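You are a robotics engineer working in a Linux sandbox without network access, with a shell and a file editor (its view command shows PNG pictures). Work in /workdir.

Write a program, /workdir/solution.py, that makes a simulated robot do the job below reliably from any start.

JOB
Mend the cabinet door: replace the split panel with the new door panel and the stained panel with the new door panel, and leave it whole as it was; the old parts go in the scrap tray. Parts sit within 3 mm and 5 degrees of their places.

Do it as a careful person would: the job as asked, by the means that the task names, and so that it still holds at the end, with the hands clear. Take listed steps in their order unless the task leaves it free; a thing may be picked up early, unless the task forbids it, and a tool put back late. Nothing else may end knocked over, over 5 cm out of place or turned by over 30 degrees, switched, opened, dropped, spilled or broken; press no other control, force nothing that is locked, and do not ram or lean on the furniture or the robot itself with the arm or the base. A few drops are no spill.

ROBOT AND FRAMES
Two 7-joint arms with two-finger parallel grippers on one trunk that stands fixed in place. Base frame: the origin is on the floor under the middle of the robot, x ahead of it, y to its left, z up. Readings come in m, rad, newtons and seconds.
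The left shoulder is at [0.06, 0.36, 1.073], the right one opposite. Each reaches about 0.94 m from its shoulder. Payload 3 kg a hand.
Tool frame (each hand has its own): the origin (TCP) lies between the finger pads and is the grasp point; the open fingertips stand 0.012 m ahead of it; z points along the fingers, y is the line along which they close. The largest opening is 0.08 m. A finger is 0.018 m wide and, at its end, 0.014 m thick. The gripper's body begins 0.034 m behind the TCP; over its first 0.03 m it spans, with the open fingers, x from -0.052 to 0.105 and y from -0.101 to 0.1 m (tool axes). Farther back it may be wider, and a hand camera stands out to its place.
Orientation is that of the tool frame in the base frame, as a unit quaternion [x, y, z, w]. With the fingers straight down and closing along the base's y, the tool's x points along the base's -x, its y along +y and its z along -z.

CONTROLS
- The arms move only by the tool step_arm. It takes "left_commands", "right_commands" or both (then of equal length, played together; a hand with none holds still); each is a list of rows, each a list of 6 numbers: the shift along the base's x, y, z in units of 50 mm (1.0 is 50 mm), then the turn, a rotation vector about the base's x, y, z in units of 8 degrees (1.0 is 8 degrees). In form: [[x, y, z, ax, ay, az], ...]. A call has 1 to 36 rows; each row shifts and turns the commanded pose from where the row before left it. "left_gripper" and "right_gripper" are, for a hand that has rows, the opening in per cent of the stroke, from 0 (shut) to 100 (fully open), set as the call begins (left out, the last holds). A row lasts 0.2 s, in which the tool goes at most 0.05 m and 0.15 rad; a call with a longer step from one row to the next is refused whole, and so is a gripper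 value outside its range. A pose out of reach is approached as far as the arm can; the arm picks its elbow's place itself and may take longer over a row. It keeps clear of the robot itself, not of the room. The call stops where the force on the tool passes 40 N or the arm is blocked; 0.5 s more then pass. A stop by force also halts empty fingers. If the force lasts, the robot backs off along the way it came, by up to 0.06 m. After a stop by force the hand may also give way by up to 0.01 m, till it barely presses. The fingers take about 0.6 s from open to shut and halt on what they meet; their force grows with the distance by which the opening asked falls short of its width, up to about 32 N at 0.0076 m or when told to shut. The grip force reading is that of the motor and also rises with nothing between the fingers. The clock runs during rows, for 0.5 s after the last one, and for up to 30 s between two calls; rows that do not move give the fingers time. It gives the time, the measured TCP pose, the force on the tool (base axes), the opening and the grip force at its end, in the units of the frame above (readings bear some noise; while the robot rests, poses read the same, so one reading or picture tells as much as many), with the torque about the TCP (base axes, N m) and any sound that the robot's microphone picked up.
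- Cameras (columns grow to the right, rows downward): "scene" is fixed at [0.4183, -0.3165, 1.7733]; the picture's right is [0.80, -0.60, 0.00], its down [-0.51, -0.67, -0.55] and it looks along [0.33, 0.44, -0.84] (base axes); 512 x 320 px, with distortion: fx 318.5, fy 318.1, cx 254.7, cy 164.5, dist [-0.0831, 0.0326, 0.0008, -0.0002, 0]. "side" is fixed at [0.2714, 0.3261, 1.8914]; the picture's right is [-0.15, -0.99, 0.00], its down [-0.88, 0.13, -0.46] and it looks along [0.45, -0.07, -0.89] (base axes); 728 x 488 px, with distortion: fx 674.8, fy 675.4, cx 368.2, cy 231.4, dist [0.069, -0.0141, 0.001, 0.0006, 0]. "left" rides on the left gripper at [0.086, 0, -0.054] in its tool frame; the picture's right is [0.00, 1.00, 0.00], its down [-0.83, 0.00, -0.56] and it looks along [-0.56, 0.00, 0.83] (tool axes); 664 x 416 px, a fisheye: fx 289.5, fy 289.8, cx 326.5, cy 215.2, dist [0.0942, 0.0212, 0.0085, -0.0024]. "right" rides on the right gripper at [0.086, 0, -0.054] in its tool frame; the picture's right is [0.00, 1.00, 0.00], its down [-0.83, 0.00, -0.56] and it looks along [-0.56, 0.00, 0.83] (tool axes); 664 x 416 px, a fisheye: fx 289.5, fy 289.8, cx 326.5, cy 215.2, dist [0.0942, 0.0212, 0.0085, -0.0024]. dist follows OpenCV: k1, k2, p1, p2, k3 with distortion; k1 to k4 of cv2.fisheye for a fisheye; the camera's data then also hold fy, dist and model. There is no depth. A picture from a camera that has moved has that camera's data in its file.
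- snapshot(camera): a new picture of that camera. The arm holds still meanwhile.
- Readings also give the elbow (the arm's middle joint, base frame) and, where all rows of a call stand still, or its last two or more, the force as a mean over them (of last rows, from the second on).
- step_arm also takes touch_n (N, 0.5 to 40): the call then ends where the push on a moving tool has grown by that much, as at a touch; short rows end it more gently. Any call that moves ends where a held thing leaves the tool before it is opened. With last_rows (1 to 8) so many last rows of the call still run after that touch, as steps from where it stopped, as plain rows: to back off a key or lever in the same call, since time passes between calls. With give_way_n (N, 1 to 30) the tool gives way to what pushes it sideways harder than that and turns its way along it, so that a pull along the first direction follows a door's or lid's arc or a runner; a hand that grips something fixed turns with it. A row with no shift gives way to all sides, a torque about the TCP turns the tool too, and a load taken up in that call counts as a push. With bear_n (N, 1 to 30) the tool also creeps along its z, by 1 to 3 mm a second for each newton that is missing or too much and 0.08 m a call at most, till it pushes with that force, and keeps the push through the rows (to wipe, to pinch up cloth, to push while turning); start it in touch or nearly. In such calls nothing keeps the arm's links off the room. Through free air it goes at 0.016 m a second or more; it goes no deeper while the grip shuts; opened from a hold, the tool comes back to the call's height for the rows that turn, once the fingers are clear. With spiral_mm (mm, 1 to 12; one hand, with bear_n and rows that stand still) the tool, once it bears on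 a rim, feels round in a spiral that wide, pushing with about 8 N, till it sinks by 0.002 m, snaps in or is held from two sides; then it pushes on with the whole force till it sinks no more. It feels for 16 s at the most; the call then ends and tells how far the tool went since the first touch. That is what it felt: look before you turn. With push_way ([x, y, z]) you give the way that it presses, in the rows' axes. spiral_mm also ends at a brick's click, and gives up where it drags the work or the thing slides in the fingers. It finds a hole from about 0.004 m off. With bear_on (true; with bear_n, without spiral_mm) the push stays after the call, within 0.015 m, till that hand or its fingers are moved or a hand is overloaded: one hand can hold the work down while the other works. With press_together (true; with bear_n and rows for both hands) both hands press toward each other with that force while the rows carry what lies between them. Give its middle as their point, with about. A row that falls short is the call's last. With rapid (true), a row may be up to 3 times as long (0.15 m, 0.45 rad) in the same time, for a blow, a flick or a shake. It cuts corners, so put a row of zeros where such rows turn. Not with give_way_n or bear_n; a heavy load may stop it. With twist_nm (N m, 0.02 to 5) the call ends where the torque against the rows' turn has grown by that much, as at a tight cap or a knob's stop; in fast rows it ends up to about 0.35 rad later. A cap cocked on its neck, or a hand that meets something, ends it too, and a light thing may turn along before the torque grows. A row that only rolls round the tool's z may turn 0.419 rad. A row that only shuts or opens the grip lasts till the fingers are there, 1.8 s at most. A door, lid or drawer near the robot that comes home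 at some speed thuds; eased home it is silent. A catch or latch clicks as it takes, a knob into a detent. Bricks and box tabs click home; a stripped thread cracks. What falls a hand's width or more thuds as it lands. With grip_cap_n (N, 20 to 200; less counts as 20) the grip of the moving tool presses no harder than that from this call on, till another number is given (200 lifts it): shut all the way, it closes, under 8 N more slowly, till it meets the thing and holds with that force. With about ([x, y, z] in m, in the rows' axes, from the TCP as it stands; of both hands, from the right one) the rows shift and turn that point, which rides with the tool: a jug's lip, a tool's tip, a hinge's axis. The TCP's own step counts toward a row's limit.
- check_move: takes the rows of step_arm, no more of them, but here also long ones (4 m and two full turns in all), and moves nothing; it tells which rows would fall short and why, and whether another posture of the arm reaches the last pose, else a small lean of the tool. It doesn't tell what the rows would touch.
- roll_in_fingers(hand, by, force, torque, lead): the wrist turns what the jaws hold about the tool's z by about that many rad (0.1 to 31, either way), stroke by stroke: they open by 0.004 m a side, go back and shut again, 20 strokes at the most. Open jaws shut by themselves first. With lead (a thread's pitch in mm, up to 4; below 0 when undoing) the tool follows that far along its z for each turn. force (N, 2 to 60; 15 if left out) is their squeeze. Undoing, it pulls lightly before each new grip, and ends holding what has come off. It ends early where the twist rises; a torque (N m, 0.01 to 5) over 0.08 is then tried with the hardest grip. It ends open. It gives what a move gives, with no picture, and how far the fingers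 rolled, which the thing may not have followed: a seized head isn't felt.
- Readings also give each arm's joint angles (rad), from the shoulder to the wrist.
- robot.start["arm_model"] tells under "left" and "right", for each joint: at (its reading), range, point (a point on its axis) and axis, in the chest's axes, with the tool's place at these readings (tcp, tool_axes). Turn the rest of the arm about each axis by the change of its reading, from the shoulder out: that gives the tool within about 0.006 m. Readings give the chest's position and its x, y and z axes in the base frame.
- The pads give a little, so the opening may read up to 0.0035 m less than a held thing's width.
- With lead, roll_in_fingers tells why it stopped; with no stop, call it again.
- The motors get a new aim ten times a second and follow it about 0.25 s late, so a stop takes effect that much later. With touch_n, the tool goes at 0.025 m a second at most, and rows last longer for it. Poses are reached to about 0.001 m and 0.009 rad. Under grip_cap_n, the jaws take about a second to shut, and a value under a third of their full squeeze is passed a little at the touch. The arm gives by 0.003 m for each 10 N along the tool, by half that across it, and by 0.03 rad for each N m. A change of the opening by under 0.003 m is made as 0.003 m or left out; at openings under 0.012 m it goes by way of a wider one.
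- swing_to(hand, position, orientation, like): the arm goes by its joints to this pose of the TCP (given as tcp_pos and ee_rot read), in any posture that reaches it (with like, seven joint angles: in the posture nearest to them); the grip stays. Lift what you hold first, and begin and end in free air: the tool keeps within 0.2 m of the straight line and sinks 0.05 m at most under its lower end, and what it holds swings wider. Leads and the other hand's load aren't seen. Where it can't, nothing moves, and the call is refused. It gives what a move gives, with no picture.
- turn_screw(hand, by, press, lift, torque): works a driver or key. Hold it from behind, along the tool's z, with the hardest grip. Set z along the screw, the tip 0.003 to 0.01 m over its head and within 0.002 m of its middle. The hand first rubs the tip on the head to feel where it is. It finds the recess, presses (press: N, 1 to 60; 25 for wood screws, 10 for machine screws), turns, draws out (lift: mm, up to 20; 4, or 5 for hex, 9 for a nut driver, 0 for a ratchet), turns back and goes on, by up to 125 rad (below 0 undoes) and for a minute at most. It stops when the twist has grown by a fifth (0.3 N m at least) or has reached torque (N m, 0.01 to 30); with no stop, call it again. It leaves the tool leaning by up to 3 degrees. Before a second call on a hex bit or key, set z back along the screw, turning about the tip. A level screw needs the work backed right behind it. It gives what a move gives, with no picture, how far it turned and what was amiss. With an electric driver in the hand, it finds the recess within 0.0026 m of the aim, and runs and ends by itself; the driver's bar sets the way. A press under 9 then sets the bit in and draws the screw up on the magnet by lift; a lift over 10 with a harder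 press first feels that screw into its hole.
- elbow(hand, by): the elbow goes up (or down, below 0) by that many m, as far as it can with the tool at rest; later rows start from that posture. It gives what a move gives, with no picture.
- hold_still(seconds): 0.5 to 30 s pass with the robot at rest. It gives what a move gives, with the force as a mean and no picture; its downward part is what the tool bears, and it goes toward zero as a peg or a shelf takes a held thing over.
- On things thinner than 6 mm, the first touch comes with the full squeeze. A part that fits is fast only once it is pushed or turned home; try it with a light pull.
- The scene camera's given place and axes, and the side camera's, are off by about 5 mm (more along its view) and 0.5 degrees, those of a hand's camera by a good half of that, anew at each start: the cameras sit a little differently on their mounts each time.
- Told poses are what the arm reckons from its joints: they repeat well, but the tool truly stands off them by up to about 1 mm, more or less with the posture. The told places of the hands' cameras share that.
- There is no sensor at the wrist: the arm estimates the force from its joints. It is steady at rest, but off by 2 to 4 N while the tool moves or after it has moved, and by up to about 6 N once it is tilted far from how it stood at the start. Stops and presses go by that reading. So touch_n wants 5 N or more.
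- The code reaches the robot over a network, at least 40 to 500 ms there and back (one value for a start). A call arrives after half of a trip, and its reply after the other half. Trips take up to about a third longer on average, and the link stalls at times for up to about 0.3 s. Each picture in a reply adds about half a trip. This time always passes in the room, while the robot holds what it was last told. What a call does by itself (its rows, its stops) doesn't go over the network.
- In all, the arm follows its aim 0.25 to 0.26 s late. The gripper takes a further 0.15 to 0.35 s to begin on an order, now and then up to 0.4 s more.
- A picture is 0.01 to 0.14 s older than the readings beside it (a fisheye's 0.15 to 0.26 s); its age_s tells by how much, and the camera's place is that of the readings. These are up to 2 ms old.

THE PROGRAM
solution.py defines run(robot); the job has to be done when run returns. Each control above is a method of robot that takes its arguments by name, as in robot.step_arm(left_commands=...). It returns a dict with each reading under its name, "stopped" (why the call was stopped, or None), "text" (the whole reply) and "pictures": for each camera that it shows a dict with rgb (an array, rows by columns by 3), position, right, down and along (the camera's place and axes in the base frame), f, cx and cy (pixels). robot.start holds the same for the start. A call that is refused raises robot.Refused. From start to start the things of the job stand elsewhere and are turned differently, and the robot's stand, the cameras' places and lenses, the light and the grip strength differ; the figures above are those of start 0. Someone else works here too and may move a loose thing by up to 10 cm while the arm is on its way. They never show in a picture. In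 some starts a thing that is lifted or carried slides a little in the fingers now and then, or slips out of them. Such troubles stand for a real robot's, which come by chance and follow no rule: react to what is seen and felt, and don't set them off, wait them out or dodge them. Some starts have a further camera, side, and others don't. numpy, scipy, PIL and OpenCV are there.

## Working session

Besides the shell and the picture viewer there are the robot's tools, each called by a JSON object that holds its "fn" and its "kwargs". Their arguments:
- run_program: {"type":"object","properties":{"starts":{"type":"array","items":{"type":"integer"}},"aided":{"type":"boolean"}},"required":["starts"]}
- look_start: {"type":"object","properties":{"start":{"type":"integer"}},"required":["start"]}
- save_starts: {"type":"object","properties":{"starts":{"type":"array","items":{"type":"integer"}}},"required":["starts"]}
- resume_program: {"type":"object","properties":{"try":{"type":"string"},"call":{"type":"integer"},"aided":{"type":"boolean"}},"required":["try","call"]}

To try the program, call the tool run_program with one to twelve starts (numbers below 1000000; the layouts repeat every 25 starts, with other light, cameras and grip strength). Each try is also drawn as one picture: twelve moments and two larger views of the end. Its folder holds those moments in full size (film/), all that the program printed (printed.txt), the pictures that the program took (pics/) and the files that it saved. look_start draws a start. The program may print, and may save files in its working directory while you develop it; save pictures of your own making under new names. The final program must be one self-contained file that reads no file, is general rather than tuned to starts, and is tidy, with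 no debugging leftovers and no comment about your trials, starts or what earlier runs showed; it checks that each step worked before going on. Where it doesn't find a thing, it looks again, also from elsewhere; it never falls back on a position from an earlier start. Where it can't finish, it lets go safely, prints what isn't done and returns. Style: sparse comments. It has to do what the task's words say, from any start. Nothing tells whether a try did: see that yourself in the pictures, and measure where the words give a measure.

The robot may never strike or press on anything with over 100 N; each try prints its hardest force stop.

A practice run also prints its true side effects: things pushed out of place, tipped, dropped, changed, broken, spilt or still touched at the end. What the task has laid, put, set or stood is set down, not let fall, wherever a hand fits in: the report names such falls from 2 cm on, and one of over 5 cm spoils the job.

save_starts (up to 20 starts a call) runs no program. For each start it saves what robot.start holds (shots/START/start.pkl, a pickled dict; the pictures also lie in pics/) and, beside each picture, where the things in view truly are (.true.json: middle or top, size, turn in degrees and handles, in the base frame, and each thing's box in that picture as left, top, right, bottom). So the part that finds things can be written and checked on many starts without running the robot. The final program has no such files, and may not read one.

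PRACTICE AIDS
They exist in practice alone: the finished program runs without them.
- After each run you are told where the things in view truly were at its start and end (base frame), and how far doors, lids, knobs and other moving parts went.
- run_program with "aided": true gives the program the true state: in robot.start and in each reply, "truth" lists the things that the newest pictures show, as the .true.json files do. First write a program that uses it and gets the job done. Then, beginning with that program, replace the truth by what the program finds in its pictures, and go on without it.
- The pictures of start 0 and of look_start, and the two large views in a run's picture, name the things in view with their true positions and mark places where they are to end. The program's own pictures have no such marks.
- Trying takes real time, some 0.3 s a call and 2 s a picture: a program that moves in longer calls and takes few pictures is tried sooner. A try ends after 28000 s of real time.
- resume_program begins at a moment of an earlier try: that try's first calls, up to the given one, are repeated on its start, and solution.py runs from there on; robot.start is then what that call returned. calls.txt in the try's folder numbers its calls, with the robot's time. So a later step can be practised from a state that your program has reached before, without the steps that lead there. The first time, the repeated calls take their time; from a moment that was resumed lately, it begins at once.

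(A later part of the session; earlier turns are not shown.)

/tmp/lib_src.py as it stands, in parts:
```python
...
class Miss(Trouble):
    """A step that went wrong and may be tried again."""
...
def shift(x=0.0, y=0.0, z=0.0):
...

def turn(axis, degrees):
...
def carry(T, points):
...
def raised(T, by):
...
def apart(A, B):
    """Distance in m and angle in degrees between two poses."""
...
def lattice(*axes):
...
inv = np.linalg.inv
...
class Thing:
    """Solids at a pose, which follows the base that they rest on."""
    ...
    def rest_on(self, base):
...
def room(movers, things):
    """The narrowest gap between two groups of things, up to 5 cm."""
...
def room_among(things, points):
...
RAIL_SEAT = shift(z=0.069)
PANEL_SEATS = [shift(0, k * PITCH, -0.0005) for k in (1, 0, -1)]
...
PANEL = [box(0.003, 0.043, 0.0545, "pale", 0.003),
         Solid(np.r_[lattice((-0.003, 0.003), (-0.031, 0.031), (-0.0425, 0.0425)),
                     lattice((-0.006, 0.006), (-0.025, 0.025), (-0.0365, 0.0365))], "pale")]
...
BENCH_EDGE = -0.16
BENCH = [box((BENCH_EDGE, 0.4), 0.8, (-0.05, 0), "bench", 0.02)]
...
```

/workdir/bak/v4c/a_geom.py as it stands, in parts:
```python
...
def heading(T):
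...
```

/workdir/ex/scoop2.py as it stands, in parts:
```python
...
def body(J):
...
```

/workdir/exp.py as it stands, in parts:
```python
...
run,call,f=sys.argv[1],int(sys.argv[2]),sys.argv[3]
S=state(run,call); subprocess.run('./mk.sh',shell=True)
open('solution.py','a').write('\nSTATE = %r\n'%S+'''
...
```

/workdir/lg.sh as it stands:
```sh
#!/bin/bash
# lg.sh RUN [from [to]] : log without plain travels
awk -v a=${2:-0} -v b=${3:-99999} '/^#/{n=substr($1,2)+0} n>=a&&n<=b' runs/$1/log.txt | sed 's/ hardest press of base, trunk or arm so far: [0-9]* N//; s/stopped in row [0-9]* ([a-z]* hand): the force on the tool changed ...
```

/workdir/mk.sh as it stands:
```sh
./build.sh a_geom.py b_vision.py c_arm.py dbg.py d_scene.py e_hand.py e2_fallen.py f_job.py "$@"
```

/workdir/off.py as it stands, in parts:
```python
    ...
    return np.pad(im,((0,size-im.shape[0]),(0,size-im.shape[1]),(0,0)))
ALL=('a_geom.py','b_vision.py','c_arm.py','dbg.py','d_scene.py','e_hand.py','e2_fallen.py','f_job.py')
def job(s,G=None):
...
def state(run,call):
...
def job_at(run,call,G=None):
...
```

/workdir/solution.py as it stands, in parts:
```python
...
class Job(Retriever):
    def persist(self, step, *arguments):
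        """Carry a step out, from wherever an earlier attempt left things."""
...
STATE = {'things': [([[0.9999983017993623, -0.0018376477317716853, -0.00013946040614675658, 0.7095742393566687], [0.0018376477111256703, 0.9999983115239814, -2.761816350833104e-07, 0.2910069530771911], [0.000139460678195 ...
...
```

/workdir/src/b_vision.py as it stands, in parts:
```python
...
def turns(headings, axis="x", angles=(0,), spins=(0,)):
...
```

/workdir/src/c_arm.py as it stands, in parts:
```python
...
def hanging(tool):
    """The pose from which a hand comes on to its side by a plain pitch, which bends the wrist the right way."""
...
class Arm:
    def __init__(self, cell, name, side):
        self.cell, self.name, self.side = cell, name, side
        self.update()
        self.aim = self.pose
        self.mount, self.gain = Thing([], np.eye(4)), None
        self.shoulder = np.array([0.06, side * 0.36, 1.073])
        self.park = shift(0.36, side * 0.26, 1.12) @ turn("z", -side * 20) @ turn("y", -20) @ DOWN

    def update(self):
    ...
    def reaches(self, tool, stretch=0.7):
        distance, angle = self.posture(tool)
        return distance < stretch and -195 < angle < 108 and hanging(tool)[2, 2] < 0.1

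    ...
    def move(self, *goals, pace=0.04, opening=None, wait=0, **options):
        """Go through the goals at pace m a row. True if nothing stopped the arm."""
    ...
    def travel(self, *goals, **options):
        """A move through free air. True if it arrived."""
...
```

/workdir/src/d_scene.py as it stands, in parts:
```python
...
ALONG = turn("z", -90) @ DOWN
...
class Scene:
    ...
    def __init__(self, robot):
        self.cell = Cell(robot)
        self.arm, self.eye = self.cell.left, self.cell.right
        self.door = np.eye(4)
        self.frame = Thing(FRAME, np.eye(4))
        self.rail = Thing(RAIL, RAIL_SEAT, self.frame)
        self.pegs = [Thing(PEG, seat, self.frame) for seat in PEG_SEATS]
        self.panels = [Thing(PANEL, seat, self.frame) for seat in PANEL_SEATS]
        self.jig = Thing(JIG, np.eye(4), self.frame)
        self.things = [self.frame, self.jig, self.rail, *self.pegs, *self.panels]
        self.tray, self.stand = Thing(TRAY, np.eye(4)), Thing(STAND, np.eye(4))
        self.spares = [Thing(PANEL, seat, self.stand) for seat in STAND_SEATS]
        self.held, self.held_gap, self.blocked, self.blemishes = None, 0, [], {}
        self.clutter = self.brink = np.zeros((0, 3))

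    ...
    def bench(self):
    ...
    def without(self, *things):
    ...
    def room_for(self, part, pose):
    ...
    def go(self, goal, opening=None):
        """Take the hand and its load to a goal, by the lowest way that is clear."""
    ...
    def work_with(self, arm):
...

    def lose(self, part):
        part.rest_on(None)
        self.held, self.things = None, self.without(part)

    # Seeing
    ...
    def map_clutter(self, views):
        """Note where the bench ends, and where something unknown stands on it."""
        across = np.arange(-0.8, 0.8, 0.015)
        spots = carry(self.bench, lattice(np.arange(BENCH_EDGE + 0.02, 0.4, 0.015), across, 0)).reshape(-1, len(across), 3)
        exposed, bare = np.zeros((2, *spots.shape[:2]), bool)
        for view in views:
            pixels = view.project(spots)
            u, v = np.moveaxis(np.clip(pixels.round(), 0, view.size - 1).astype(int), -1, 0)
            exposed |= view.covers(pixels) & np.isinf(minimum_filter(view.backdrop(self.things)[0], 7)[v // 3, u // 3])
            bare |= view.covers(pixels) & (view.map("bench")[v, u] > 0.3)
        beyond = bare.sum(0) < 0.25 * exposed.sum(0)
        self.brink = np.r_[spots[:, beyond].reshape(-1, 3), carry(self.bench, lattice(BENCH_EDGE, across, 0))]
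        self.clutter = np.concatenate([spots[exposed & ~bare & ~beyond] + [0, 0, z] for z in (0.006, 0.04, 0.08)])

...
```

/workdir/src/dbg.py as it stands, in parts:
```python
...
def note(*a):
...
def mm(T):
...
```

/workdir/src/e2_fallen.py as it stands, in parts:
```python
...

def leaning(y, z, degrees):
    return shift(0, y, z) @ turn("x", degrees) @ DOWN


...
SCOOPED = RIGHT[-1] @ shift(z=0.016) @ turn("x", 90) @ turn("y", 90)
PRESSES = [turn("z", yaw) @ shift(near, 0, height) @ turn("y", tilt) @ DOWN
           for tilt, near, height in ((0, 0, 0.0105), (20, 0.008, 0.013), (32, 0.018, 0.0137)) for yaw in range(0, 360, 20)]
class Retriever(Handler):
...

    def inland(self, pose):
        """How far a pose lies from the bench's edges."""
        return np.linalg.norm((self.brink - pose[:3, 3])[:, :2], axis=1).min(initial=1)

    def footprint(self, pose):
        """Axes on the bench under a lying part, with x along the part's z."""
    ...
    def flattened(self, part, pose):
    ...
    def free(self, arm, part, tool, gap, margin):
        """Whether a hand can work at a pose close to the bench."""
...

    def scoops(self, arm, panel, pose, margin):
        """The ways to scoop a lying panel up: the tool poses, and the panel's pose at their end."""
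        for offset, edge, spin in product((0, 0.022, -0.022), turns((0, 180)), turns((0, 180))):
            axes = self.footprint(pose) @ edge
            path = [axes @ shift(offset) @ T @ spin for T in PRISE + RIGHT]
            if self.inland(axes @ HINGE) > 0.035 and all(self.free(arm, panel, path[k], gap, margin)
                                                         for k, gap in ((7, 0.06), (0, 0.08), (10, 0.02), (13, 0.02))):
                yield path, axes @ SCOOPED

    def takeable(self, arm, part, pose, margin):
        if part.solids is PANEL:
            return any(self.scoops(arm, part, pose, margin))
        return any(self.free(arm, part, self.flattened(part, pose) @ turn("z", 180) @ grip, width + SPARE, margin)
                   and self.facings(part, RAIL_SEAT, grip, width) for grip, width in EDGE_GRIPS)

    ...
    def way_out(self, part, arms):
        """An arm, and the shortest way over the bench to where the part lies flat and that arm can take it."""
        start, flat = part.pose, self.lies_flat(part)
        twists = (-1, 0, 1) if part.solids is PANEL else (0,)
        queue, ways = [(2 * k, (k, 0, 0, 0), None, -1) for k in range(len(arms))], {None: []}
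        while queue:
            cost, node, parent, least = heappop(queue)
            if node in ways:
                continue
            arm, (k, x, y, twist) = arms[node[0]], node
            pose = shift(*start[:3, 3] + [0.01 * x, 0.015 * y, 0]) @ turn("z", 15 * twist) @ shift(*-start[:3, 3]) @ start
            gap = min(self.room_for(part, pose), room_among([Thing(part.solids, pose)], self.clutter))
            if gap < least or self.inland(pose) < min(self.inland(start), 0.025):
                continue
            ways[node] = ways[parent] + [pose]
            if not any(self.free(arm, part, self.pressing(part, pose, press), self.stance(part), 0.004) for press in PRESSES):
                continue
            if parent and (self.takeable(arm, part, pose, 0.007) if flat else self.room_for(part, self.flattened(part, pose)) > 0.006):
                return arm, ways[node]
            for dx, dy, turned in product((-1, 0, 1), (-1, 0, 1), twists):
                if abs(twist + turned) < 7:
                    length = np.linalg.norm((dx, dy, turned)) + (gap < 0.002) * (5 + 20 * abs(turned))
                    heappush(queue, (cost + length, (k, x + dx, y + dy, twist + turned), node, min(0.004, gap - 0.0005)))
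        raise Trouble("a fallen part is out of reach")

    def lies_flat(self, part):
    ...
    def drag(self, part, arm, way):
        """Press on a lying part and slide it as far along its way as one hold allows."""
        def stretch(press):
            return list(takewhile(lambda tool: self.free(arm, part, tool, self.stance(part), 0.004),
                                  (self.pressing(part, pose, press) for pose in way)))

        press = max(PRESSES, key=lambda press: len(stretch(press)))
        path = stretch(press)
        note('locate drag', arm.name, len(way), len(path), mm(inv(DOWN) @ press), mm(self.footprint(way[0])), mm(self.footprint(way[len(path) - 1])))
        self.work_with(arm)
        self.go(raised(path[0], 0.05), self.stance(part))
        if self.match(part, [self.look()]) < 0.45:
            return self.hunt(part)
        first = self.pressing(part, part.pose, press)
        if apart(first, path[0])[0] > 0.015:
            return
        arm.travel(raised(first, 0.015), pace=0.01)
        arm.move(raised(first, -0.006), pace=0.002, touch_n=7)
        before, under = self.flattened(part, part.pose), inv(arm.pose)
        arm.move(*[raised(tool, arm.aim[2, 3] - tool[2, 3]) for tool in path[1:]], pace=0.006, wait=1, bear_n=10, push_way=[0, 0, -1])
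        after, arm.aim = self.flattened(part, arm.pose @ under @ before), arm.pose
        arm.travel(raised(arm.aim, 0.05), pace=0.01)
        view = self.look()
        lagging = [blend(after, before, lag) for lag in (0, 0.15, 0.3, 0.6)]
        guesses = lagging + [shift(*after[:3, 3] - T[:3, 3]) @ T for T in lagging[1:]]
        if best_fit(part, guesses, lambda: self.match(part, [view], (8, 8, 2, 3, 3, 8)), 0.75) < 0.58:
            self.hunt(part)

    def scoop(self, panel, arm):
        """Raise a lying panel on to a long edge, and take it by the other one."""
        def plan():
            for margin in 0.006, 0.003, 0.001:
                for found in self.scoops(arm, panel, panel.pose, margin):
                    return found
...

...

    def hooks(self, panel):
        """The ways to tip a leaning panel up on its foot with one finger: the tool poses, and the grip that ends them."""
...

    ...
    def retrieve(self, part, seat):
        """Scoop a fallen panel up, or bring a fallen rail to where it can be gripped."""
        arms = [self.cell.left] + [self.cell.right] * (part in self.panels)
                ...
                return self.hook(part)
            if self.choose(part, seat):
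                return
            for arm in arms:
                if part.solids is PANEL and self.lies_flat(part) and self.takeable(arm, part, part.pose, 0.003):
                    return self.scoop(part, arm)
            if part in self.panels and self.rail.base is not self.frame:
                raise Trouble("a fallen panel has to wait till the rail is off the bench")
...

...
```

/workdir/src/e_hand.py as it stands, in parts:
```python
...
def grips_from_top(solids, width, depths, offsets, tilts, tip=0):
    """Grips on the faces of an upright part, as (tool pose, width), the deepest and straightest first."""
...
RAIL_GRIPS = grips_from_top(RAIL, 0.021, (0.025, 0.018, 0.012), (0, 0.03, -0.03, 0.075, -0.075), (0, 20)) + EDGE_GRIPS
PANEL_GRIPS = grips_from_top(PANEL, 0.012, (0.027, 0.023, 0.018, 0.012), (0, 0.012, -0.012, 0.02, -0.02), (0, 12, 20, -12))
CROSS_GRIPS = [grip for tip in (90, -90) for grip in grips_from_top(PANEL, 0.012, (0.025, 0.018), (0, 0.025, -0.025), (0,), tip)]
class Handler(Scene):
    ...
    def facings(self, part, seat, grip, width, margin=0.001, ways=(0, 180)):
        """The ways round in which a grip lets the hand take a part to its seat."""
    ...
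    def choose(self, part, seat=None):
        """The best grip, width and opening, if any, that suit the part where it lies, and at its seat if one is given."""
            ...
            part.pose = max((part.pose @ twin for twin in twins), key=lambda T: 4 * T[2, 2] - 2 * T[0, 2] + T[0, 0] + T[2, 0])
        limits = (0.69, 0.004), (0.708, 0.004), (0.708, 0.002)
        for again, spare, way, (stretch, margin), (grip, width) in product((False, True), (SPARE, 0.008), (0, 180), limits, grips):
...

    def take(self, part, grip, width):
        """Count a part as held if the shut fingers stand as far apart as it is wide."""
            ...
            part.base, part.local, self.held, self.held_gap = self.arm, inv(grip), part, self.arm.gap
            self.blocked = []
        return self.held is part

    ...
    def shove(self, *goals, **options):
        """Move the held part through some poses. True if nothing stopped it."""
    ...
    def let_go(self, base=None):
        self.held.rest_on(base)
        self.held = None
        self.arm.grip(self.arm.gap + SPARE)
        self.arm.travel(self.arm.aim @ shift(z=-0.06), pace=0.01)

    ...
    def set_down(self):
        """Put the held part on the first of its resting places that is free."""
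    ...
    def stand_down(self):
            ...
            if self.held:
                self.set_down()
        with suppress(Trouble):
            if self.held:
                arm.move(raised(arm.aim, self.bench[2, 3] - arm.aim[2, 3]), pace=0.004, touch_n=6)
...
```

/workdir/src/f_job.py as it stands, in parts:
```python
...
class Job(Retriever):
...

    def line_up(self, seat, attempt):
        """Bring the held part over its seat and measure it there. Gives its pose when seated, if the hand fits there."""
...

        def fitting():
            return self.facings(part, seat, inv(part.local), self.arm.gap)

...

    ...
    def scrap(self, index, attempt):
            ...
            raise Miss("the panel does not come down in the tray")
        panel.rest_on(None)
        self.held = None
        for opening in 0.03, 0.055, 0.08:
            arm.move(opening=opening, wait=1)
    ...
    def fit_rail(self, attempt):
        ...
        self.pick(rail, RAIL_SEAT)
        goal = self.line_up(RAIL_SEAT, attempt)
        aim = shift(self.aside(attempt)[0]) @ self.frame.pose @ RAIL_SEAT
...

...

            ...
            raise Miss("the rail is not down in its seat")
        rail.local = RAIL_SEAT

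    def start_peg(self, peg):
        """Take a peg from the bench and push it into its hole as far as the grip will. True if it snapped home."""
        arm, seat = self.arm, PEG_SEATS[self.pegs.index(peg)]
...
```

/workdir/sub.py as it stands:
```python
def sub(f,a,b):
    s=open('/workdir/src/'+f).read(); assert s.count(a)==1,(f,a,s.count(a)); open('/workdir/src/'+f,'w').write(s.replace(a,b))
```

```bash
cd /workdir && python3 - <<'E'
from sub import sub
import re
s=open('src/e2_fallen.py').read()
a=s.index('def leaning('); b=s.index('PRESSES =')
s=s[:a]+'BRINK_GRIPS = grips_from_top(PANEL, 0.012, (0.022, 0.017, 0.012), (0, 0.012, -0.012), (0, 15, -15))\n'+s[b:]
a=s.index('    def scoops('); b=s.index('        return any(self.free(arm, part, self.flattened(part, pose) @ turn("z", 180)')
s=s[:a]+'''    def brink_grips(self, arm, panel, pose, margin):
        """The grips of a level hand on a lying panel that overhangs the bench's front edge."""
        others = self.without(panel) + [Thing(BENCH, self.bench)]
        for (grip, _), twin in product(BRINK_GRIPS, turns([0], "x", (0, 180))) if self.inland(pose) < 0.03 else []:
            tool = self.flattened(panel, pose) @ twin @ grip
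            across, _, ahead = carry(inv(tool), arm.shoulder)
            # The wrist bends this far only when the hand is turned towards its camera's side.
            if (tool[0, 2] > 0.75 and 18 < np.degrees(np.arctan2(across, -ahead)) < 70 and arm.reaches(tool)
                    and room(arm.body(tool, 0.034), others) > margin):
                yield inv(pose) @ tool

    def takeable(self, arm, part, pose, margin):
        if part.solids is PANEL:
            return any(True for _ in self.brink_grips(arm, part, pose, 1.5 * margin - 0.002))
'''+s[b:]
a=s.index('    def scoop('); b=s.index('    def hooks(')
s=s[:a]+'''    def take_at_brink(self, panel, arm):
        grip = next(self.brink_grips(arm, panel, panel.pose, 0.002))
        tool = raised(panel.pose @ grip, 0.001)
        note('locate brink', arm.name, round(1000 * self.inland(panel.pose)), mm(tool), mm(grip))
        self.work_with(arm)
        self.go(tool @ shift(z=-0.045), 0.034)
        if arm.move(tool, pace=0.003, touch_n=8) or apart(arm.pose, tool)[0] < 0.005:
            arm.grip(0)
            if self.take(panel, grip, 0.012):
                self.shove(raised(panel.pose, 0.11), pace=0.008)
                return
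        self.lose(panel)
        arm.grip(0.034)
        arm.travel(tool @ shift(z=-0.045), pace=0.005)
        raise Miss("a lying panel did not come up")

'''+s[b:]
open('src/e2_fallen.py','w').write(s)
sub('e2_fallen.py','''    def inland(self, pose):
        """How far a pose lies from the bench's edges."""
        return np.linalg.norm((self.brink - pose[:3, 3])[:, :2], axis=1).min(initial=1)
''','''    def inland(self, pose):
        """How far a pose lies behind the bench's front edge."""
        return carry(inv(self.bench), pose[:3, 3])[0] - BENCH_EDGE
''')
sub('e2_fallen.py','''        twists = (-1, 0, 1) if part.solids is PANEL else (0,)
''','''        twists, limit = ((-1, 0, 1), 0.016) if part.solids is PANEL else ((0,), 0.025)
''')
sub('e2_fallen.py','''            gap = min(self.room_for(part, pose), room_among([Thing(part.solids, pose)], self.clutter))
            if gap < least or self.inland(pose) < min(self.inland(start), 0.025):
''','''            over = max(0, min(limit, self.inland(start)) - self.inland(pose))
            pose = shift(over) @ pose
            gap = min(self.room_for(part, pose), room_among([Thing(part.solids, pose)], self.clutter))
            if gap < least or over > 0.009 or parent and (np.linalg.norm(self.beyond - pose[:3, 3], axis=1) < 0.025).any():
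''')
sub('e2_fallen.py','''            if self.choose(part, seat):
                return
            for arm in arms:
                if part.solids is PANEL and self.lies_flat(part) and self.takeable(arm, part, part.pose, 0.003):
                    return self.scoop(part, arm)
''','''            if part.solids is PANEL and self.lies_flat(part):
                for arm in arms:
                    if self.takeable(arm, part, part.pose, 0.003):
                        return self.take_at_brink(part, arm)
            elif self.choose(part, seat):
                return
''')
sub('e2_fallen.py','Scoop a fallen panel up, or bring a fallen rail to where it can be gripped.','Bring a fallen panel or rail to where it can be gripped.')
sub('d_scene.py','self.clutter = self.brink = np.zeros((0, 3))','self.clutter = self.beyond = np.zeros((0, 3))')
sub('d_scene.py','self.brink = np.r_[spots[:, beyond].reshape(-1, 3), carry(self.bench, lattice(BENCH_EDGE, across, 0))]','self.beyond = spots[:, beyond].reshape(-1, 3)')
E
sed -i 's/J.brink/J.beyond/' off.py
grep -n 'def turns' -A4 src/b_vision.py
cat > /tmp/b1.py <<'E'
import sys,time; sys.path.insert(0,'/workdir')
from off import *
G,J=job_at('070_start117',353); globals().update({k:v for k,v in G.items() if k[0]!='_' and k not in('log',)})
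p=J.panels[1]
for y in -0.05,0.1,0.26,0.4,0.6:
  for yaw in 0,45,90,135:
    p.pose=shift(.6,y,J.bench[2,3]+.006)@turn('z',yaw)@turn('y',90)
    t=time.time()
    try:
        arm,way=J.way_out(p,[J.cell.left,J.cell.right]); g=next(J.brink_grips(arm,p,way[-1],.002)); T=way[-1]@g
        print(y,yaw,arm.name,len(way),mm(J.footprint(way[-1]))[[0,1,5]],'tool',(1000*T[:3,3]).round(),'yaw',round(np.degrees(np.arctan2(T[1,2],T[0,2]))),'cam',T[1,0].round(1),round(time.time()-t,1))
    except Trouble as e: print(y,yaw,e,round(time.time()-t,1))
E
python3 /tmp/b1.py
```

```text
282:def turns(headings, axis="x", angles=(0,), spins=(0,)):
283-    return [turn("z", h) @ turn(axis, a) @ turn("z", s) for h, a, s in product(headings, angles, spins)]
284-
285-
286-# For each kind of thing: its pattern, the turns and the spread to search by, and its poses in the pattern's axes.
replay ended Stop(353)
-0.05 0 left 4 [570. -50.   0.] tool [538. -50. 745.] yaw 0 cam 1.0 7.7
-0.05 45 left 5 [566.  -5.  45.] tool [531. -23. 745.] yaw 30 cam 0.9 11.1
-0.05 90 left 15 [ 570. -200.  150.] tool [ 536. -194.  745.] yaw -15 cam 1.0 135.7
-0.05 135 right 5 [566.1 -50.  135. ] tool [531. -32. 745.] yaw -30 cam -0.9 17.6
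0.1 0 left 4 [570. 130.   0.] tool [532. 130. 745.] yaw 0 cam 1.0 5.7
0.1 45 left 4 [570. 130.  30.] tool [532. 122. 745.] yaw 30 cam 0.9 6.1
0.1 90 left 7 [565.6 145.   45. ] tool [531. 127. 745.] yaw 30 cam 0.9 23.0
0.1 135 left 6 [570. 145. 165.] tool [536. 142. 745.] yaw 0 cam 1.0 10.8
0.26 0 left 4 [570. 260.   0.] tool [532. 260. 745.] yaw 15 cam 1.0 1.2
0.26 45 left 4 [570. 260.  30.] tool [532. 252. 745.] yaw 30 cam 0.9 2.3
0.26 90 left 5 [565.4 260.   45. ] tool [530. 242. 745.] yaw 30 cam 0.9 11.0
0.26 135 left 5 [565.4 260.  135. ] tool [530. 278. 745.] yaw -30 cam -0.9 3.4
0.4 0 left 4 [570. 400.   0.] tool [532. 400. 745.] yaw -15 cam -1.0 1.1
0.4 45 left 5 [565.1 400.   45. ] tool [530. 382. 745.] yaw 30 cam 0.9 2.8
0.4 90 left 5 [565.1 400.   45. ] tool [530. 382. 745.] yaw 30 cam 0.9 9.3
0.4 135 left 4 [570. 400. 150.] tool [532. 408. 745.] yaw -30 cam -0.9 2.3
0.6 0 left 4 [570. 600.   0.] tool [532. 600. 745.] yaw 0 cam -1.0 1.2
0.6 45 left 5 [570. 630.  15.] tool [536. 633. 745.] yaw 0 cam -1.0 2.8
0.6 90 left 6 [564.6 615.  135. ] tool [530. 633. 745.] yaw -30 cam -0.9 4.9
0.6 135 left 4 [570. 630. 150.] tool [532. 638. 745.] yaw -30 cam -0.9 1.3
```

```bash
cd /workdir && sed -n '/^def blemish/,/^def marking/p' src/b_vision.py | head -40; python3 - <<'E'
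from sub import sub
sub('e2_fallen.py','length = np.linalg.norm((dx, dy, turned)) + (gap','length = np.linalg.norm((dx, dy, turned)) + 0.8 * dx + (gap')
s=open('exp.py').read()
s=s.replace("S=state(run,call);","S=state(run,call); S['blemishes']=[np.round(b,3).tolist() for b in job_at(run,call)[1].blemishes.values()];")
s=s.replace("    body(J)","    J.blemishes={p:np.array(b,np.float32) for p,b in zip(J.panels,STATE['blemishes'])}\n    body(J)")
open('exp.py','w').write(s)
E
cat > ex/brink1.py <<'E'
def body(J):
    try: J.persist(J.scrap, 1)
    except Trouble as t: print('Trouble', t)
E
python3 exp.py 070_start117 353 ex/brink1.py; ls -la solution.py
```

```text
def blemish(view, panel):
    """How much darker than the wood beside it each spot on a panel's face is."""
    side = np.sign(carry(inv(panel.pose), view.pose[:3, 3])[0])
    face = mesh(0.006 * side, (-0.028, 0.028, 57), (-0.036, 0.036, 73))
    light = view.sample(view.project(carry(panel.pose, face)).reshape(57, 73, 2)).sum(-1) + 1
    return 1 - light / np.minimum(np.maximum.accumulate(light), np.maximum.accumulate(light[::-1])[::-1])


def marking(view, panel):
replay ended Stop(353)
replay ended Stop(353)
-rw-r--r-- 1 agent agent 242754 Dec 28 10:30 solution.py
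```

{"fn": "resume_program", "kwargs": {"try": "070_start117", "call": 353, "aided": true}}

```text
start 117: the program ran to its end; ended at 1127 s after 64 calls; force stops 5, the hardest at 49 N; side effects: none; picture: runs/072_start117/film.png
truly, at the start (base frame, m): door rail middle [0.71, 0.29, 0.911], turned -90.0 degrees; door panel middle [0.681, 0.605, 0.802], turned -127.0 degrees; door panel middle [0.729, 0.569, 0.802], turned -127.0 degrees; door panel middle [0.71, 0.189, 0.841], turned -90.0 degrees; walnut peg middle [0.7, 0.449, 0.911], turned -90.0 degrees; walnut peg middle [0.7, 0.131, 0.911], turned -90.0 degrees; split panel middle [0.71, 0.391, 0.841], turned -90.0 degrees; stained panel middle [0.71, 0.29, 0.841], turned -90.0 degrees; scrap tray inside top [0.697, -0.032, 0.746], turned -89.0 degrees; scrap tray middle [0.697, -0.032, 0.757], turned -89.0 degrees; panelled door frame middle [0.71, 0.29, 0.842], turned -90.0 degrees
truly, at the end (base frame, m): door rail middle [0.71, 0.29, 0.911], turned -90.0 degrees; door panel middle [0.709, 0.391, 0.841], turned -90.0 degrees; door panel middle [0.709, 0.29, 0.841], turned -90.0 degrees; door panel middle [0.71, 0.189, 0.841], turned -90.0 degrees; walnut peg middle [0.7, 0.449, 0.911], turned -90.0 degrees; walnut peg middle [0.7, 0.131, 0.911], turned -90.0 degrees; split panel middle [0.72, -0.032, 0.752], turned 86.0 degrees; stained panel middle [0.578, 0.262, 0.746], turned -86.0 degrees; scrap tray inside top [0.697, -0.032, 0.746], turned -89.0 degrees; panelled door frame middle [0.71, 0.29, 0.842], turned -90.0 degrees
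Trouble the arm did not get where it was sent
```

```bash
cd /workdir && sed 's/:[0-9]*//g; s/  */ /g' runs/072_start117/log.txt | cut -c1-190 | head -34; python3 jl.py 072_start117 1 22 | cut -c1-130
```

```text
#1 969s travel<go<in_tray l [0.5661, 0.0197, 0.9387] F [0.5, 2.0, -0.8] g 0.08
locate tray not in it
#3 976s travel<go<hunt l [0.609, 0.264, 1.039] F [0.3, -1.0, -0.9] g 0.08
#5 979s travel<go<hunt l [0.6295, 0.1628, 1.0391] F [-0.4, 2.5, -0.8] g 0.08
#7 986s travel<go<hunt l [0.6605, 0.3132, 1.0389] F [-0.3, -0.6, -0.8] g 0.08
locate pale 3 0.83 [595.1 263.2 745.3 -2.7 90.5 3.3]
locate drag left 4 4 [ -0. 0. -10.5 0. 0. 0. ] [595.1 263.2 738.6 0. 0. 3.8] [565.4 263.2 738.6 0. 0. 3.8]
#9 1000s travel<go<drag l [0.5952, 0.2638, 0.811] F [-0.2, 0.8, 0.2] g 0.04
#11 1002s travel<drag<retrieve l [0.596, 0.264, 0.7758] F [1.1, 1.0, 0.1] g 0.04
#12 1004s drag<retrieve<pick l [0.5958, 0.2637, 0.764] F [-0.1, 0.4, 0.4] g 0.04 stopped in row 9 (left hand) the force on the tool changed by as much as was asked; the commanded pose now li
#13 1006s drag<retrieve<pick l [0.5681, 0.2629, 0.7637] F [2.9, 0.9, 8.9] g 0.04
#14 1008s travel<drag<retrieve l [0.5656, 0.2636, 0.8082] F [0.2, 2.0, -1.2] g 0.04
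#15 1009s travel<drag<retrieve l [0.5678, 0.2626, 0.8135] F [0.8, 1.5, -1.9] g 0.04
locate brink right 29 [535.8 259.8 745.6 -71.1 66.3 -66.3] [ 0. 0. -42.5 -0. -0. -90. ]
#17 1013s travel<go<work_with l [0.3595, 0.2599, 1.1204] F [0.6, 1.5, -1.2] g 0.08
#18 1020s travel<go<take_at_brink r [0.5019, 0.2511, 1.127] F [21.1, -3.8, 18.4] g 0.0338
#19 1020s travel<go<take_at_brink r [0.502, 0.2509, 1.1271] F [20.5, -4.2, 17.9] g 0.0338
#20 1022s back_off<go<take_at_brink r [0.5039, 0.2514, 1.1456] F [22.0, -7.0, -2.1] g 0.0338
MISS scrap the arm did not get where it was sent
#21 1024s travel<go<work_with r [0.4907, 0.2561, 1.2622] F [0.1, 0.6, -0.4] g 0.08
#22 1025s travel<go<work_with r [0.49, 0.2554, 1.262] F [-0.6, -0.2, 0.7] g 0.08
#23 1029s travel<go<work_with r [0.36, -0.2599, 1.1198] F [-0.9, 0.6, -0.5] g 0.08
locate brink right 29 [535.8 259.8 745.6 -71.1 66.3 -66.3] [ 0. 0. -42.5 -0. -0. -90. ]
#24 1030s travel<go<work_with l [0.3597, 0.2597, 1.1202] F [-0.2, 1.0, -1.3] g 0.08
#25 1036s travel<go<take_at_brink r [0.4863, 0.2386, 1.1191] F [-1.4, 1.6, -0.3] g 0.0337 stopped in row 17 (right hand) the force on the tool passed its limit at 46 N (the readings are from
#26 1037s back_off<go<take_at_brink r [0.4872, 0.2362, 1.1515] F [-0.8, 0.1, 0.9] g 0.0337
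MISS scrap the arm did not get where it was sent
#27 1042s travel<go<work_with r [0.3598, -0.2628, 1.1229] F [-0.1, 0.0, 1.0] g 0.08
#28 1043s travel<go<work_with r [0.361, -0.2597, 1.1199] F [-1.1, -1.7, 0.5] g 0.08
locate brink right 29 [535.8 259.8 745.6 -71.1 66.3 -66.3] [ 0. 0. -42.5 -0. -0. -90. ]
#29 1044s travel<go<work_with l [0.3634, 0.2686, 1.1207] F [-0.9, 0.7, 0.0] g 0.08
#30 1045s travel<go<work_with l [0.3598, 0.2599, 1.1202] F [0.1, 2.2, -0.3] g 0.08
#31 1050s travel<go<take_at_brink r [0.4859, 0.2397, 1.1196] F [-0.1, 0.2, 0.4] g 0.0335 stopped in row 17 (right hand) the force on the tool passed its limit at 49 N (the readings are from 
#32 1052s back_off<go<take_at_brink r [0.4862, 0.2365, 1.151] F [-2.0, 0.8, -1.9] g 0.0335
1 go<in_tray<scrap [0.5661, 0.0197, 0.9387] [0.742, 0.346, -0.161, 1.965, 0.077, 0.843, 0.545] 
3 go<hunt<find [0.609, 0.264, 1.039] [0.483, 0.063, -0.314, 2.079, 0.021, 1.004, 0.161] 
5 go<hunt<find [0.6295, 0.1628, 1.0391] [0.681, 0.204, -0.368, 1.906, 0.086, 1.045, 1.499] 
7 go<hunt<find [0.6605, 0.3132, 1.0389] [0.29, 0.195, -0.223, 1.908, 0.045, 1.044, -1.346] 
9 go<drag<retrieve [0.5952, 0.2638, 0.811] [0.401, 0.452, -0.208, 2.231, 0.199, 0.476, 0.105] 
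11 drag<retrieve<pick [0.596, 0.264, 0.7758] [0.377, 0.539, -0.176, 2.206, 0.227, 0.412, 0.084] 
12 retrieve<pick<scrap [0.5958, 0.2637, 0.764] [0.368, 0.569, -0.166, 2.197, 0.234, 0.391, 0.079] 
13 retrieve<pick<scrap [0.5681, 0.2629, 0.7637] [0.379, 0.524, -0.157, 2.295, 0.243, 0.333, 0.079] 
14 drag<retrieve<pick [0.5656, 0.2636, 0.8082] [0.414, 0.4, -0.201, 2.337, 0.195, 0.414, 0.115] 
15 drag<retrieve<pick [0.5678, 0.2626, 0.8135] [0.417, 0.391, -0.206, 2.33, 0.188, 0.429, 0.12] 
17 go<work_with<take_at_brink [0.3595, 0.2599, 1.1204] [0.483, -1.044, -0.147, 2.866, -0.175, 0.97, 0.113] 
```

```bash
cd /workdir && python3 - <<'E'
from sub import sub
sub('e2_fallen.py','''for tool in path[1:]], pace=0.006, wait=1, bear_n=10, push_way=[0, 0, -1])''','''for tool in 3 * [first] + path[1:]],
                 pace=0.006, wait=1, bear_n=10, push_way=[0, 0, -1])''')
sub('c_arm.py','''        return distance < stretch and -195 < angle < 108 and hanging(tool)[2, 2] < 0.1''','''        return distance < stretch and -195 < angle < 108 and hanging(tool)[2, 2] < 0.1 and self.side * tool[1, 3] > self.limit''')
sub('c_arm.py','''        self.shoulder = np.array([0.06, side * 0.36, 1.073])
''','''        self.shoulder = np.array([0.06, side * 0.36, 1.073])
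        self.limit = -0.3 if side > 0 else -0.05  # Farther across, it would meet the other arm.
''')
E
python3 exp.py 070_start117 353 ex/brink1.py
```

```text
replay ended Stop(353)
replay ended Stop(353)
```

{"fn": "resume_program", "kwargs": {"try": "070_start117", "call": 353, "aided": true}}

```text
start 117: the program ran to its end; ended at 1063 s after 38 calls; force stops 0; side effects: none; picture: runs/073_start117/film.png
truly, at the start (base frame, m): door rail middle [0.71, 0.29, 0.911], turned -90.0 degrees; door panel middle [0.681, 0.605, 0.802], turned -127.0 degrees; door panel middle [0.729, 0.569, 0.802], turned -127.0 degrees; door panel middle [0.71, 0.189, 0.841], turned -90.0 degrees; walnut peg middle [0.7, 0.449, 0.911], turned -90.0 degrees; walnut peg middle [0.7, 0.131, 0.911], turned -90.0 degrees; split panel middle [0.71, 0.391, 0.841], turned -90.0 degrees; stained panel middle [0.71, 0.29, 0.841], turned -90.0 degrees; scrap tray inside top [0.697, -0.032, 0.746], turned -89.0 degrees; scrap tray middle [0.697, -0.032, 0.757], turned -89.0 degrees; panelled door frame middle [0.71, 0.29, 0.842], turned -90.0 degrees
truly, at the end (base frame, m): door rail middle [0.71, 0.29, 0.911], turned -90.0 degrees; door panel middle [0.709, 0.391, 0.841], turned -90.0 degrees; door panel middle [0.709, 0.29, 0.841], turned -90.0 degrees; door panel middle [0.71, 0.189, 0.841], turned -90.0 degrees; walnut peg middle [0.7, 0.449, 0.911], turned -90.0 degrees; walnut peg middle [0.7, 0.131, 0.911], turned -90.0 degrees; split panel middle [0.72, -0.032, 0.752], turned 86.0 degrees; stained panel middle [0.726, -0.012, 0.764], turned -89.0 degrees; scrap tray inside top [0.697, -0.032, 0.746], turned -89.0 degrees; scrap tray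 middle [0.697, -0.032, 0.757], turned -89.0 degrees; panelled door frame middle [0.71, 0.29, 0.842], turned -90.0 degrees; leaflet middle [0.981, 0.009, 0.873], turned -87.0 degrees
```

```bash
cd /workdir && sed 's/:[0-9]*//g; s/  */ /g' runs/073_start117/log.txt | cut -c1-150 | tail -n +7 | head -44; python3 jl.py 073_start117 15 26 | cut -c1-130
```

```text
locate pale 3 0.79 [595.2 263.1 745.3 -2.2 90.7 3.8]
locate drag left 4 4 [ -0. 0. -10.5 0. 0. 0. ] [595.2 263.1 738.6 0. 0. 3.8] [565.4 263.1 738.6 0. 0. 3.8]
#10 1001s travel<go<drag l [0.5947, 0.2624, 0.811] F [0.9, 0.9, 1.5] g 0.04
#12 1003s travel<drag<retrieve l [0.5955, 0.263, 0.7761] F [0.0, 0.8, 0.0] g 0.04
#13 1006s drag<retrieve<pick l [0.5958, 0.2627, 0.764] F [0.0, 0.8, -0.2] g 0.04 stopped in row 9 (left hand) the force on the tool changed by as much
#14 1008s drag<retrieve<pick l [0.5685, 0.2629, 0.7635] F [4.3, 2.0, 9.0] g 0.04
#15 1010s travel<drag<retrieve l [0.5657, 0.2635, 0.8092] F [-0.9, 0.4, -1.3] g 0.04
#16 1011s travel<drag<retrieve l [0.568, 0.2627, 0.8134] F [-0.8, 0.6, -1.7] g 0.04
locate brink left 21 [532.5 260.4 745.6 59.4 82.9 82.9] [ 0. 0. -37.5 -11.8 11.8 89.4]
#18 1020s travel<go<take_at_brink l [0.4899, 0.2466, 0.7452] F [-0.2, 0.7, 0.0] g 0.034
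#19 1024s take_at_brink<retrieve<pick l [0.5315, 0.2593, 0.7451] F [-1.9, 0.5, -1.4] g 0.034
#20 1026s grip<take_at_brink<retrieve l [0.5317, 0.2594, 0.7461] F [-1.7, 0.8, 1.2] g 0.0113
#21 1029s shove<take_at_brink<retrieve l [0.5301, 0.2586, 0.8556] F [-0.8, 0.8, -3.4] g 0.0113
#22 1034s travel<go<approach l [0.5941, 0.2652, 0.8978] F [-1.3, 0.0, -1.4] g 0.0113
#23 1036s travel<go<approach l [0.5957, 0.2649, 0.8973] F [-1.2, -0.1, -1.9] g 0.0113
match red 0.73 0.8 0.1
lane 0.012
#25 1039s carry_low<scrap<persist l [0.596, 0.265, 0.8446] F [-1.0, 0.8, -0.5] g 0.0113
#26 1041s travel<carry_low<scrap l [0.5958, 0.1846, 0.8449] F [-0.7, 1.5, -1.9] g 0.0113
#27 1044s travel<go<carry_low l [0.5956, 0.0452, 0.8982] F [-1.0, 0.9, -2.2] g 0.0113
locate scrap 0.029 [ 66. -24. 18. 0. 0. -0.] 0.7
#28 1046s travel<go<approach l [0.7151, -0.0497, 0.9066] F [-2.1, 1.0, -1.7] g 0.0113
match tray 0.94 0.6 0.1
locate scrap 0.029 [66. 24. 18. 0. 0. -0.] 0.7
#30 1048s travel<go<realign l [0.7142, -0.0008, 0.9076] F [-0.4, -0.2, -2.2] g 0.0113
locate scrap 0.029 [66. 24. 18. 0. 0. -0.] 0.7
#31 1051s scrap<persist<body l [0.7142, -0.0017, 0.8553] F [0.0, 0.8, -1.0] g 0.0113
#32 1053s scrap<persist<body l [0.7146, -0.0012, 0.8431] F [-0.3, 0.8, -0.5] g 0.0113
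feed tray 0.3
#33 1054s scrap<persist<body l [0.7145, -0.0015, 0.8433] F [-0.5, 0.8, 0.3] g 0.0304
#34 1055s scrap<persist<body l [0.7144, -0.0015, 0.8432] F [-0.2, 0.9, 0.3] g 0.0554
#35 1056s scrap<persist<body l [0.7144, -0.0015, 0.8431] F [-0.4, 0.8, 0.2] g 0.08
#36 1061s scrap<persist<body l [0.6743, -0.0019, 0.8003] F [0.0, 0.3, -1.0] g 0.08
#37 1063s travel<scrap<persist l [0.6739, -0.0013, 0.8902] F [-1.1, 0.4, -2.0] g 0.08
match tray 0.97 [ 10. -10.1 16.2]
15 drag<retrieve<pick [0.5657, 0.2635, 0.8092] [0.414, 0.4, -0.202, 2.332, 0.204, 0.428, 0.099] 
16 drag<retrieve<pick [0.568, 0.2627, 0.8134] [0.424, 0.393, -0.213, 2.328, 0.19, 0.433, 0.115] 
18 go<take_at_brink<retrieve [0.4899, 0.2466, 0.7452] [1.035, 0.876, -0.272, 2.457, -1.991, 1.449, 1.815] 
19 retrieve<pick<scrap [0.5315, 0.2593, 0.7451] [0.983, 0.897, -0.33, 2.391, -2.079, 1.401, 1.799] 
20 take_at_brink<retrieve<pick [0.5317, 0.2594, 0.7461] [0.983, 0.897, -0.33, 2.391, -2.079, 1.403, 1.799] 
21 take_at_brink<retrieve<pick [0.5301, 0.2586, 0.8556] [1.051, 0.511, -0.454, 2.606, -2.168, 1.353, 1.641] 
22 go<approach<carry_low [0.5941, 0.2652, 0.8978] [0.712, 0.23, -0.513, 2.382, -0.208, 0.372, -1.136] 
23 go<approach<carry_low [0.5957, 0.2649, 0.8973] [0.709, 0.236, -0.508, 2.372, -0.206, 0.382, -1.148] 
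25 scrap<persist<body [0.596, 0.265, 0.8446] [0.651, 0.374, -0.445, 2.365, -0.148, 0.257, -1.168] 
26 carry_low<scrap<persist [0.5958, 0.1846, 0.8449] [0.773, 0.414, -0.424, 2.279, -0.164, 0.335, -1.011] 
```

```bash
cd /workdir; python3 - <<'E'
from sub import sub
sub('e_hand.py','(0, 0.012, -0.012, 0.02, -0.02)','(0, 0.012, -0.012, 0.02, -0.02, 0.023, -0.023)')
sub('e_hand.py','limits = (0.69, 0.004), (0.708, 0.004), (0.708, 0.002)','limits = (0.69, self.leeway), (0.708, self.leeway), (0.708, 0.002)')
sub('f_job.py','        self.blocked = []\n','        self.blocked, self.leeway = [], 0.004\n')
sub('f_job.py','''            self.set_down()
            raise Miss("the part had shifted in the fingers")''','''            self.set_down()
            self.leeway = 0.007
            raise Miss("the part had shifted in the fingers")''')
sub('d_scene.py','''        self.held, self.held_gap, self.blocked, self.blemishes = None, 0, [], {}
''','''        self.heading = Thing([], np.eye(4))  # Turns as the rail does, whose two ends look alike.
        self.held, self.held_gap, self.blocked, self.leeway, self.blemishes = None, 0, [], 0.004, {}
''')
sub('d_scene.py','''    def lose(self, part):
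        part.rest_on(None)
        self.held, self.things = None, self.without(part)
''','''    def release(self, part, base=None):
        part.rest_on(base)
        self.heading.rest_on(None)
        self.held = None

    def lose(self, part):
        self.release(part)
        self.things = self.without(part)
''')
sub('e_hand.py','''            self.blocked = []
''','''            self.heading.rest_on(self.arm if part is self.rail else None)
            self.blocked = []
''')
sub('e_hand.py','''        self.held.rest_on(base)
        self.held = None
''','''        self.release(self.held, base)
''')
sub('f_job.py','''        panel.rest_on(None)
        self.held = None
''','''        self.release(panel)
''')
sub('f_job.py','def line_up(self, seat, attempt):','def line_up(self, seat, attempt, ways=(0, 180)):')
sub('f_job.py','self.facings(part, seat, inv(part.local), self.arm.gap)','self.facings(part, seat, inv(part.local), self.arm.gap, ways=ways)')
sub('f_job.py','goal = self.line_up(RAIL_SEAT, attempt)','goal = self.line_up(RAIL_SEAT, attempt, (0, 180) if rail.pose[:3, 1] @ self.heading.pose[:3, 1] > 0 else (180, 0))')
sub('f_job.py','''        rail.local = RAIL_SEAT
''','''        rail.local = RAIL_SEAT
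        if self.heading.pose[1, 1] < 0 and attempt < 6:
            raise Miss("the rail went in the wrong way round")
''')
E
./lg.sh 070_start122 150 158 | cut -c1-150; ./lg.sh 070_start122 208 226 | cut -c1-110
cat > /tmp/g3.py <<'E'
import sys; sys.path.insert(0,'/workdir')
from off import *
G,J=job_at('070_start125',88); globals().update({k:v for k,v in G.items() if k[0]!='_' and k not in('log',)})
for J.leeway in .004,.007:
    print(mm(J.choose(J.spares[0],PANEL_SEATS[0])[0]@inv(ALONG)), mm(J.choose(J.spares[1],PANEL_SEATS[0])[0]@inv(ALONG)), mm(J.choose(J.rail,RAIL_SEAT)[0]@inv(ALONG)))
E
python3 /tmp/g3.py
```

```text
#150 361s travel<let_go<settle l [0.7097, 0.2766, 0.9625] F [-0.3, 3.8, -0.4] g 0.0269
seated 0.79 [ 0. -0. -0.7 0.3 0. 0. ] -0.5
locate drag left 7 7 [ -8. 0. -13. 0. 20. 0.] [ 674.1 288. 739. -0. -0. -176.8] [ 614.1 288. 739. -0. -0. -176.8]
#155 387s travel<drag<retrieve l [0.6658, 0.2879, 0.8511] F [-1.3, 2.9, -0.5] g 0.0119
#156 390s drag<retrieve<pick l [0.6661, 0.2873, 0.8383] F [-0.1, 2.0, -1.0] g 0.0119 TOUCH
#157 392s drag<retrieve<pick l [0.6357, 0.2874, 0.8295] F [0.0, 1.3, -0.3] g 0.0119 stopped in row 8 (left hand) the force on the tool passed its limi
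#158 394s travel<drag<retrieve l [0.6348, 0.2879, 0.8795] F [0.4, 1.9, -0.2] g 0.0119
gauge 0.78 [ 0. -1.3 0.4 0.3 -0. 0.6]
#212 556s travel<fit_rail l [0.7057, 0.2916, 0.9694] F [-2.6, 1.7, 2.0] g 0.042
#213 562s shove<fit_rail l [0.7061, 0.2924, 0.9519] F [-3.0, 2.1, 1.5] g 0.042
#214 564s shove<fit_rail l [0.7056, 0.2885, 0.952] F [-3.0, 5.8, -0.2] g 0.042
rail y -1.0
#215 570s shove<fit_rail l [0.7058, 0.2888, 0.9365] F [-1.8, 0.8, 2.4] g 0.042
gauge 0.85 [ 0.4 0. 0. -0.3 -0. 0. ]
feed short -1.6
#217 572s grip<settle<fit_rail l [0.7057, 0.2889, 0.9363] F [-1.7, 0.7, 2.6] g 0.05
#218 575s settle<fit_rail l [0.6922, 0.2855, 0.9191] F [-2.7, 1.4, 4.0] g 0.05
#219 577s grip<let_go<settle l [0.6917, 0.2853, 0.9192] F [-2.7, 0.5, 3.2] g 0.0717
#220 579s travel<let_go<settle l [0.634, 0.2712, 0.9192] F [-2.3, 2.0, 1.4] g 0.0721
seated 0.91 [ 0. 0. 0.1 0. -0. 0. ] 0.2
match brown 0.88 0.4 0.2
grip [-12.5 0. 6.8 0. 0. 90. ] 0.0148 0.037
#225 592s travel<grasp<pick l [0.6016, 0.5125, 0.7931] F [0.4, 1.6, -0.3] g 0.0367
#226 595s grasp<pick<pick l [0.6019, 0.5125, 0.7531] F [-1.1, 4.3, 0.7] g 0.0367
replay ended Stop(88)
[ -0.  -20.   27.5   0.    0.  180. ] [ -0.  -20.   27.5   0.    0.  180. ] [ 0.   0.  -4.5  0.   0.   0. ]
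[ 0.   0.  42.5 12.   0.   0. ] [ 0.   0.  42.5 12.   0.   0. ] [ 0.   0.  -4.5  0.   0.   0. ]
```

```bash
cd /workdir && python3 /tmp/g2.py | sed 's/  */ /g; s/np.float64//g' | head -9; sed -i 's/.004,.007/.004,.006/' /tmp/g3.py; python3 /tmp/g3.py
```

```text
replay ended Stop(88)
4 [ 0. 20. 27.5 0. 0. 0. ] True [((-9.3), True), ((4.7), True)]
9 [ 0. 23. 27.5 0. 0. 0. ] True [((-12.3), True), ((6.5), True)]
11 [ -0. -20. 27.5 0. 0. 180. ] True [((4.7), True), ((-9.3), True)]
16 [ -0. -23. 27.5 0. 0. 180. ] True [((6.5), True), ((-12.3), True)]
24 [ 0. 20. 31.5 0. 0. 0. ] True [((-9.3), True), ((4.7), True)]
28 [ 0. 23. 31.5 0. 0. 0. ] True [((-12.3), True), ((6.5), True)]
41 [ -0. -20. 31.5 0. 0. 180. ] True [((4.7), True), ((-9.3), True)]
44 [ -0. -23. 31.5 0. 0. 180. ] True [((6.5), True), ((-12.3), True)]
replay ended Stop(88)
[ -0.  -20.   27.5   0.    0.  180. ] [ -0.  -20.   27.5   0.    0.  180. ] [ 0.   0.  -4.5  0.   0.   0. ]
[ -0.  -23.   27.5   0.    0.  180. ] [ -0.  -23.   27.5   0.    0.  180. ] [ 0.   0.  -4.5  0.   0.   0. ]
```

```bash
cd /workdir && sed -i 's/self.leeway = 0.007/self.leeway = 0.006/' src/f_job.py; cat > ex/t125.py <<'E'
def body(J):
    first, second = sorted(J.spares, key=lambda p: p.pose[0, 3])
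    try:
        J.persist(J.fit_panel, first, 0); J.persist(J.scrap, 1); J.persist(J.fit_panel, second, 1); J.persist(J.fit_rail)
    except Trouble as t: print('Trouble', t)
E
python3 exp.py 070_start125 85 ex/t125.py
```

```text
replay ended Stop(85)
replay ended Stop(85)
```

{"fn": "resume_program", "kwargs": {"try": "070_start125", "call": 85, "aided": true}}

```text
start 125: the program ran to its end; ended at 456 s after 106 calls; force stops 0; side effects: none; picture: runs/074_start125/film.png
truly, at the start (base frame, m): door rail middle [0.71, 0.29, 0.911], turned -90.0 degrees; door panel middle [0.708, 0.621, 0.802], turned -108.0 degrees; door panel middle [0.765, 0.603, 0.802], turned -108.0 degrees; door panel middle [0.71, 0.189, 0.841], turned -90.0 degrees; walnut peg middle [0.7, 0.449, 0.911], turned -90.0 degrees; walnut peg middle [0.7, 0.131, 0.911], turned -90.0 degrees; split panel middle [0.71, 0.391, 0.841], turned -90.0 degrees; stained panel middle [0.71, 0.29, 0.841], turned -90.0 degrees; scrap tray inside top [0.727, -0.075, 0.746], turned -102.0 degrees
truly, at the end (base frame, m): door rail middle [0.71, 0.29, 0.911], turned -90.0 degrees; door panel middle [0.71, 0.392, 0.841], turned -90.0 degrees; door panel middle [0.71, 0.291, 0.841], turned -90.0 degrees; door panel middle [0.71, 0.189, 0.841], turned -90.0 degrees; walnut peg middle [0.613, 0.512, 0.747], turned -90.0 degrees; walnut peg middle [0.613, 0.069, 0.747], turned -91.0 degrees; split panel middle [0.755, -0.034, 0.752], turned 75.0 degrees; stained panel middle [0.749, -0.109, 0.755], turned -102.0 degrees; scrap tray inside top [0.727, -0.075, 0.746], turned -102.0 degrees; panelled door frame middle [0.71, 0.291, 0.842], turned -90.0 degrees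; panel stand middle [0.736, 0.612, 0.764], turned -108.0 degrees
```

```bash
cd /workdir && grep -E '^(MISS|gauge|grip|feed|seated)' runs/074_start125/log.txt | sed 's/  */ /g'; cat > ex/t122.py <<'E'
def body(J):
    J.heading.pose = turn('z', 180)
    try:
        J.persist(J.fit_rail); J.persist(J.fit_peg, J.pegs[0])
    except Trouble as t: print('Trouble', t)
E
python3 exp.py 070_start122 222 ex/t122.py
```

```text
grip [ -0. -20. 27.5 0. 0. 180. ] 0.012 0.034
gauge 0.89 [-0.3 -4. 2.5 0.8 -0.3 -0.3]
MISS fit_panel the part had shifted in the fingers
grip [ -0. -23. 27.5 0. 0. 180. ] 0.012 0.034
gauge 0.84 [-0.2 -3.1 2.7 0.3 -0. -0.3]
feed short 2.3
seated 0.76 [-0. 0.1 -0.8 -0.5 0. -0. ] -0.5
grip [ 0. 0. 27.5 0. 0. 0. ] 0.012 0.034
gauge 0.86 [ 0.2 -0.9 2.3 0.5 -0. -0.3]
feed tray 0.2
grip [ 0. 0. 27.5 0. 0. 0. ] 0.012 0.034
gauge 0.87 [ 0.2 -1.8 2.7 0.5 -0.1 -0.3]
feed short 2.6
seated 0.79 [ 0. 0.1 -0.9 -0.1 -0. 0. ] -0.8
grip [ 0. 0. -4.5 0. 0. 0. ] 0.021 0.043
gauge 0.87 [ 0.3 0.1 0.9 -0.2 0.1 -0.1]
gauge 0.76 [ 0. 0. -0.1 -0. 0. 0. ]
feed short 0.0
seated 0.91 [-0. -0. -0. 0.2 0. -0. ] 0.5
replay ended Stop(222)
replay ended Stop(222)
```

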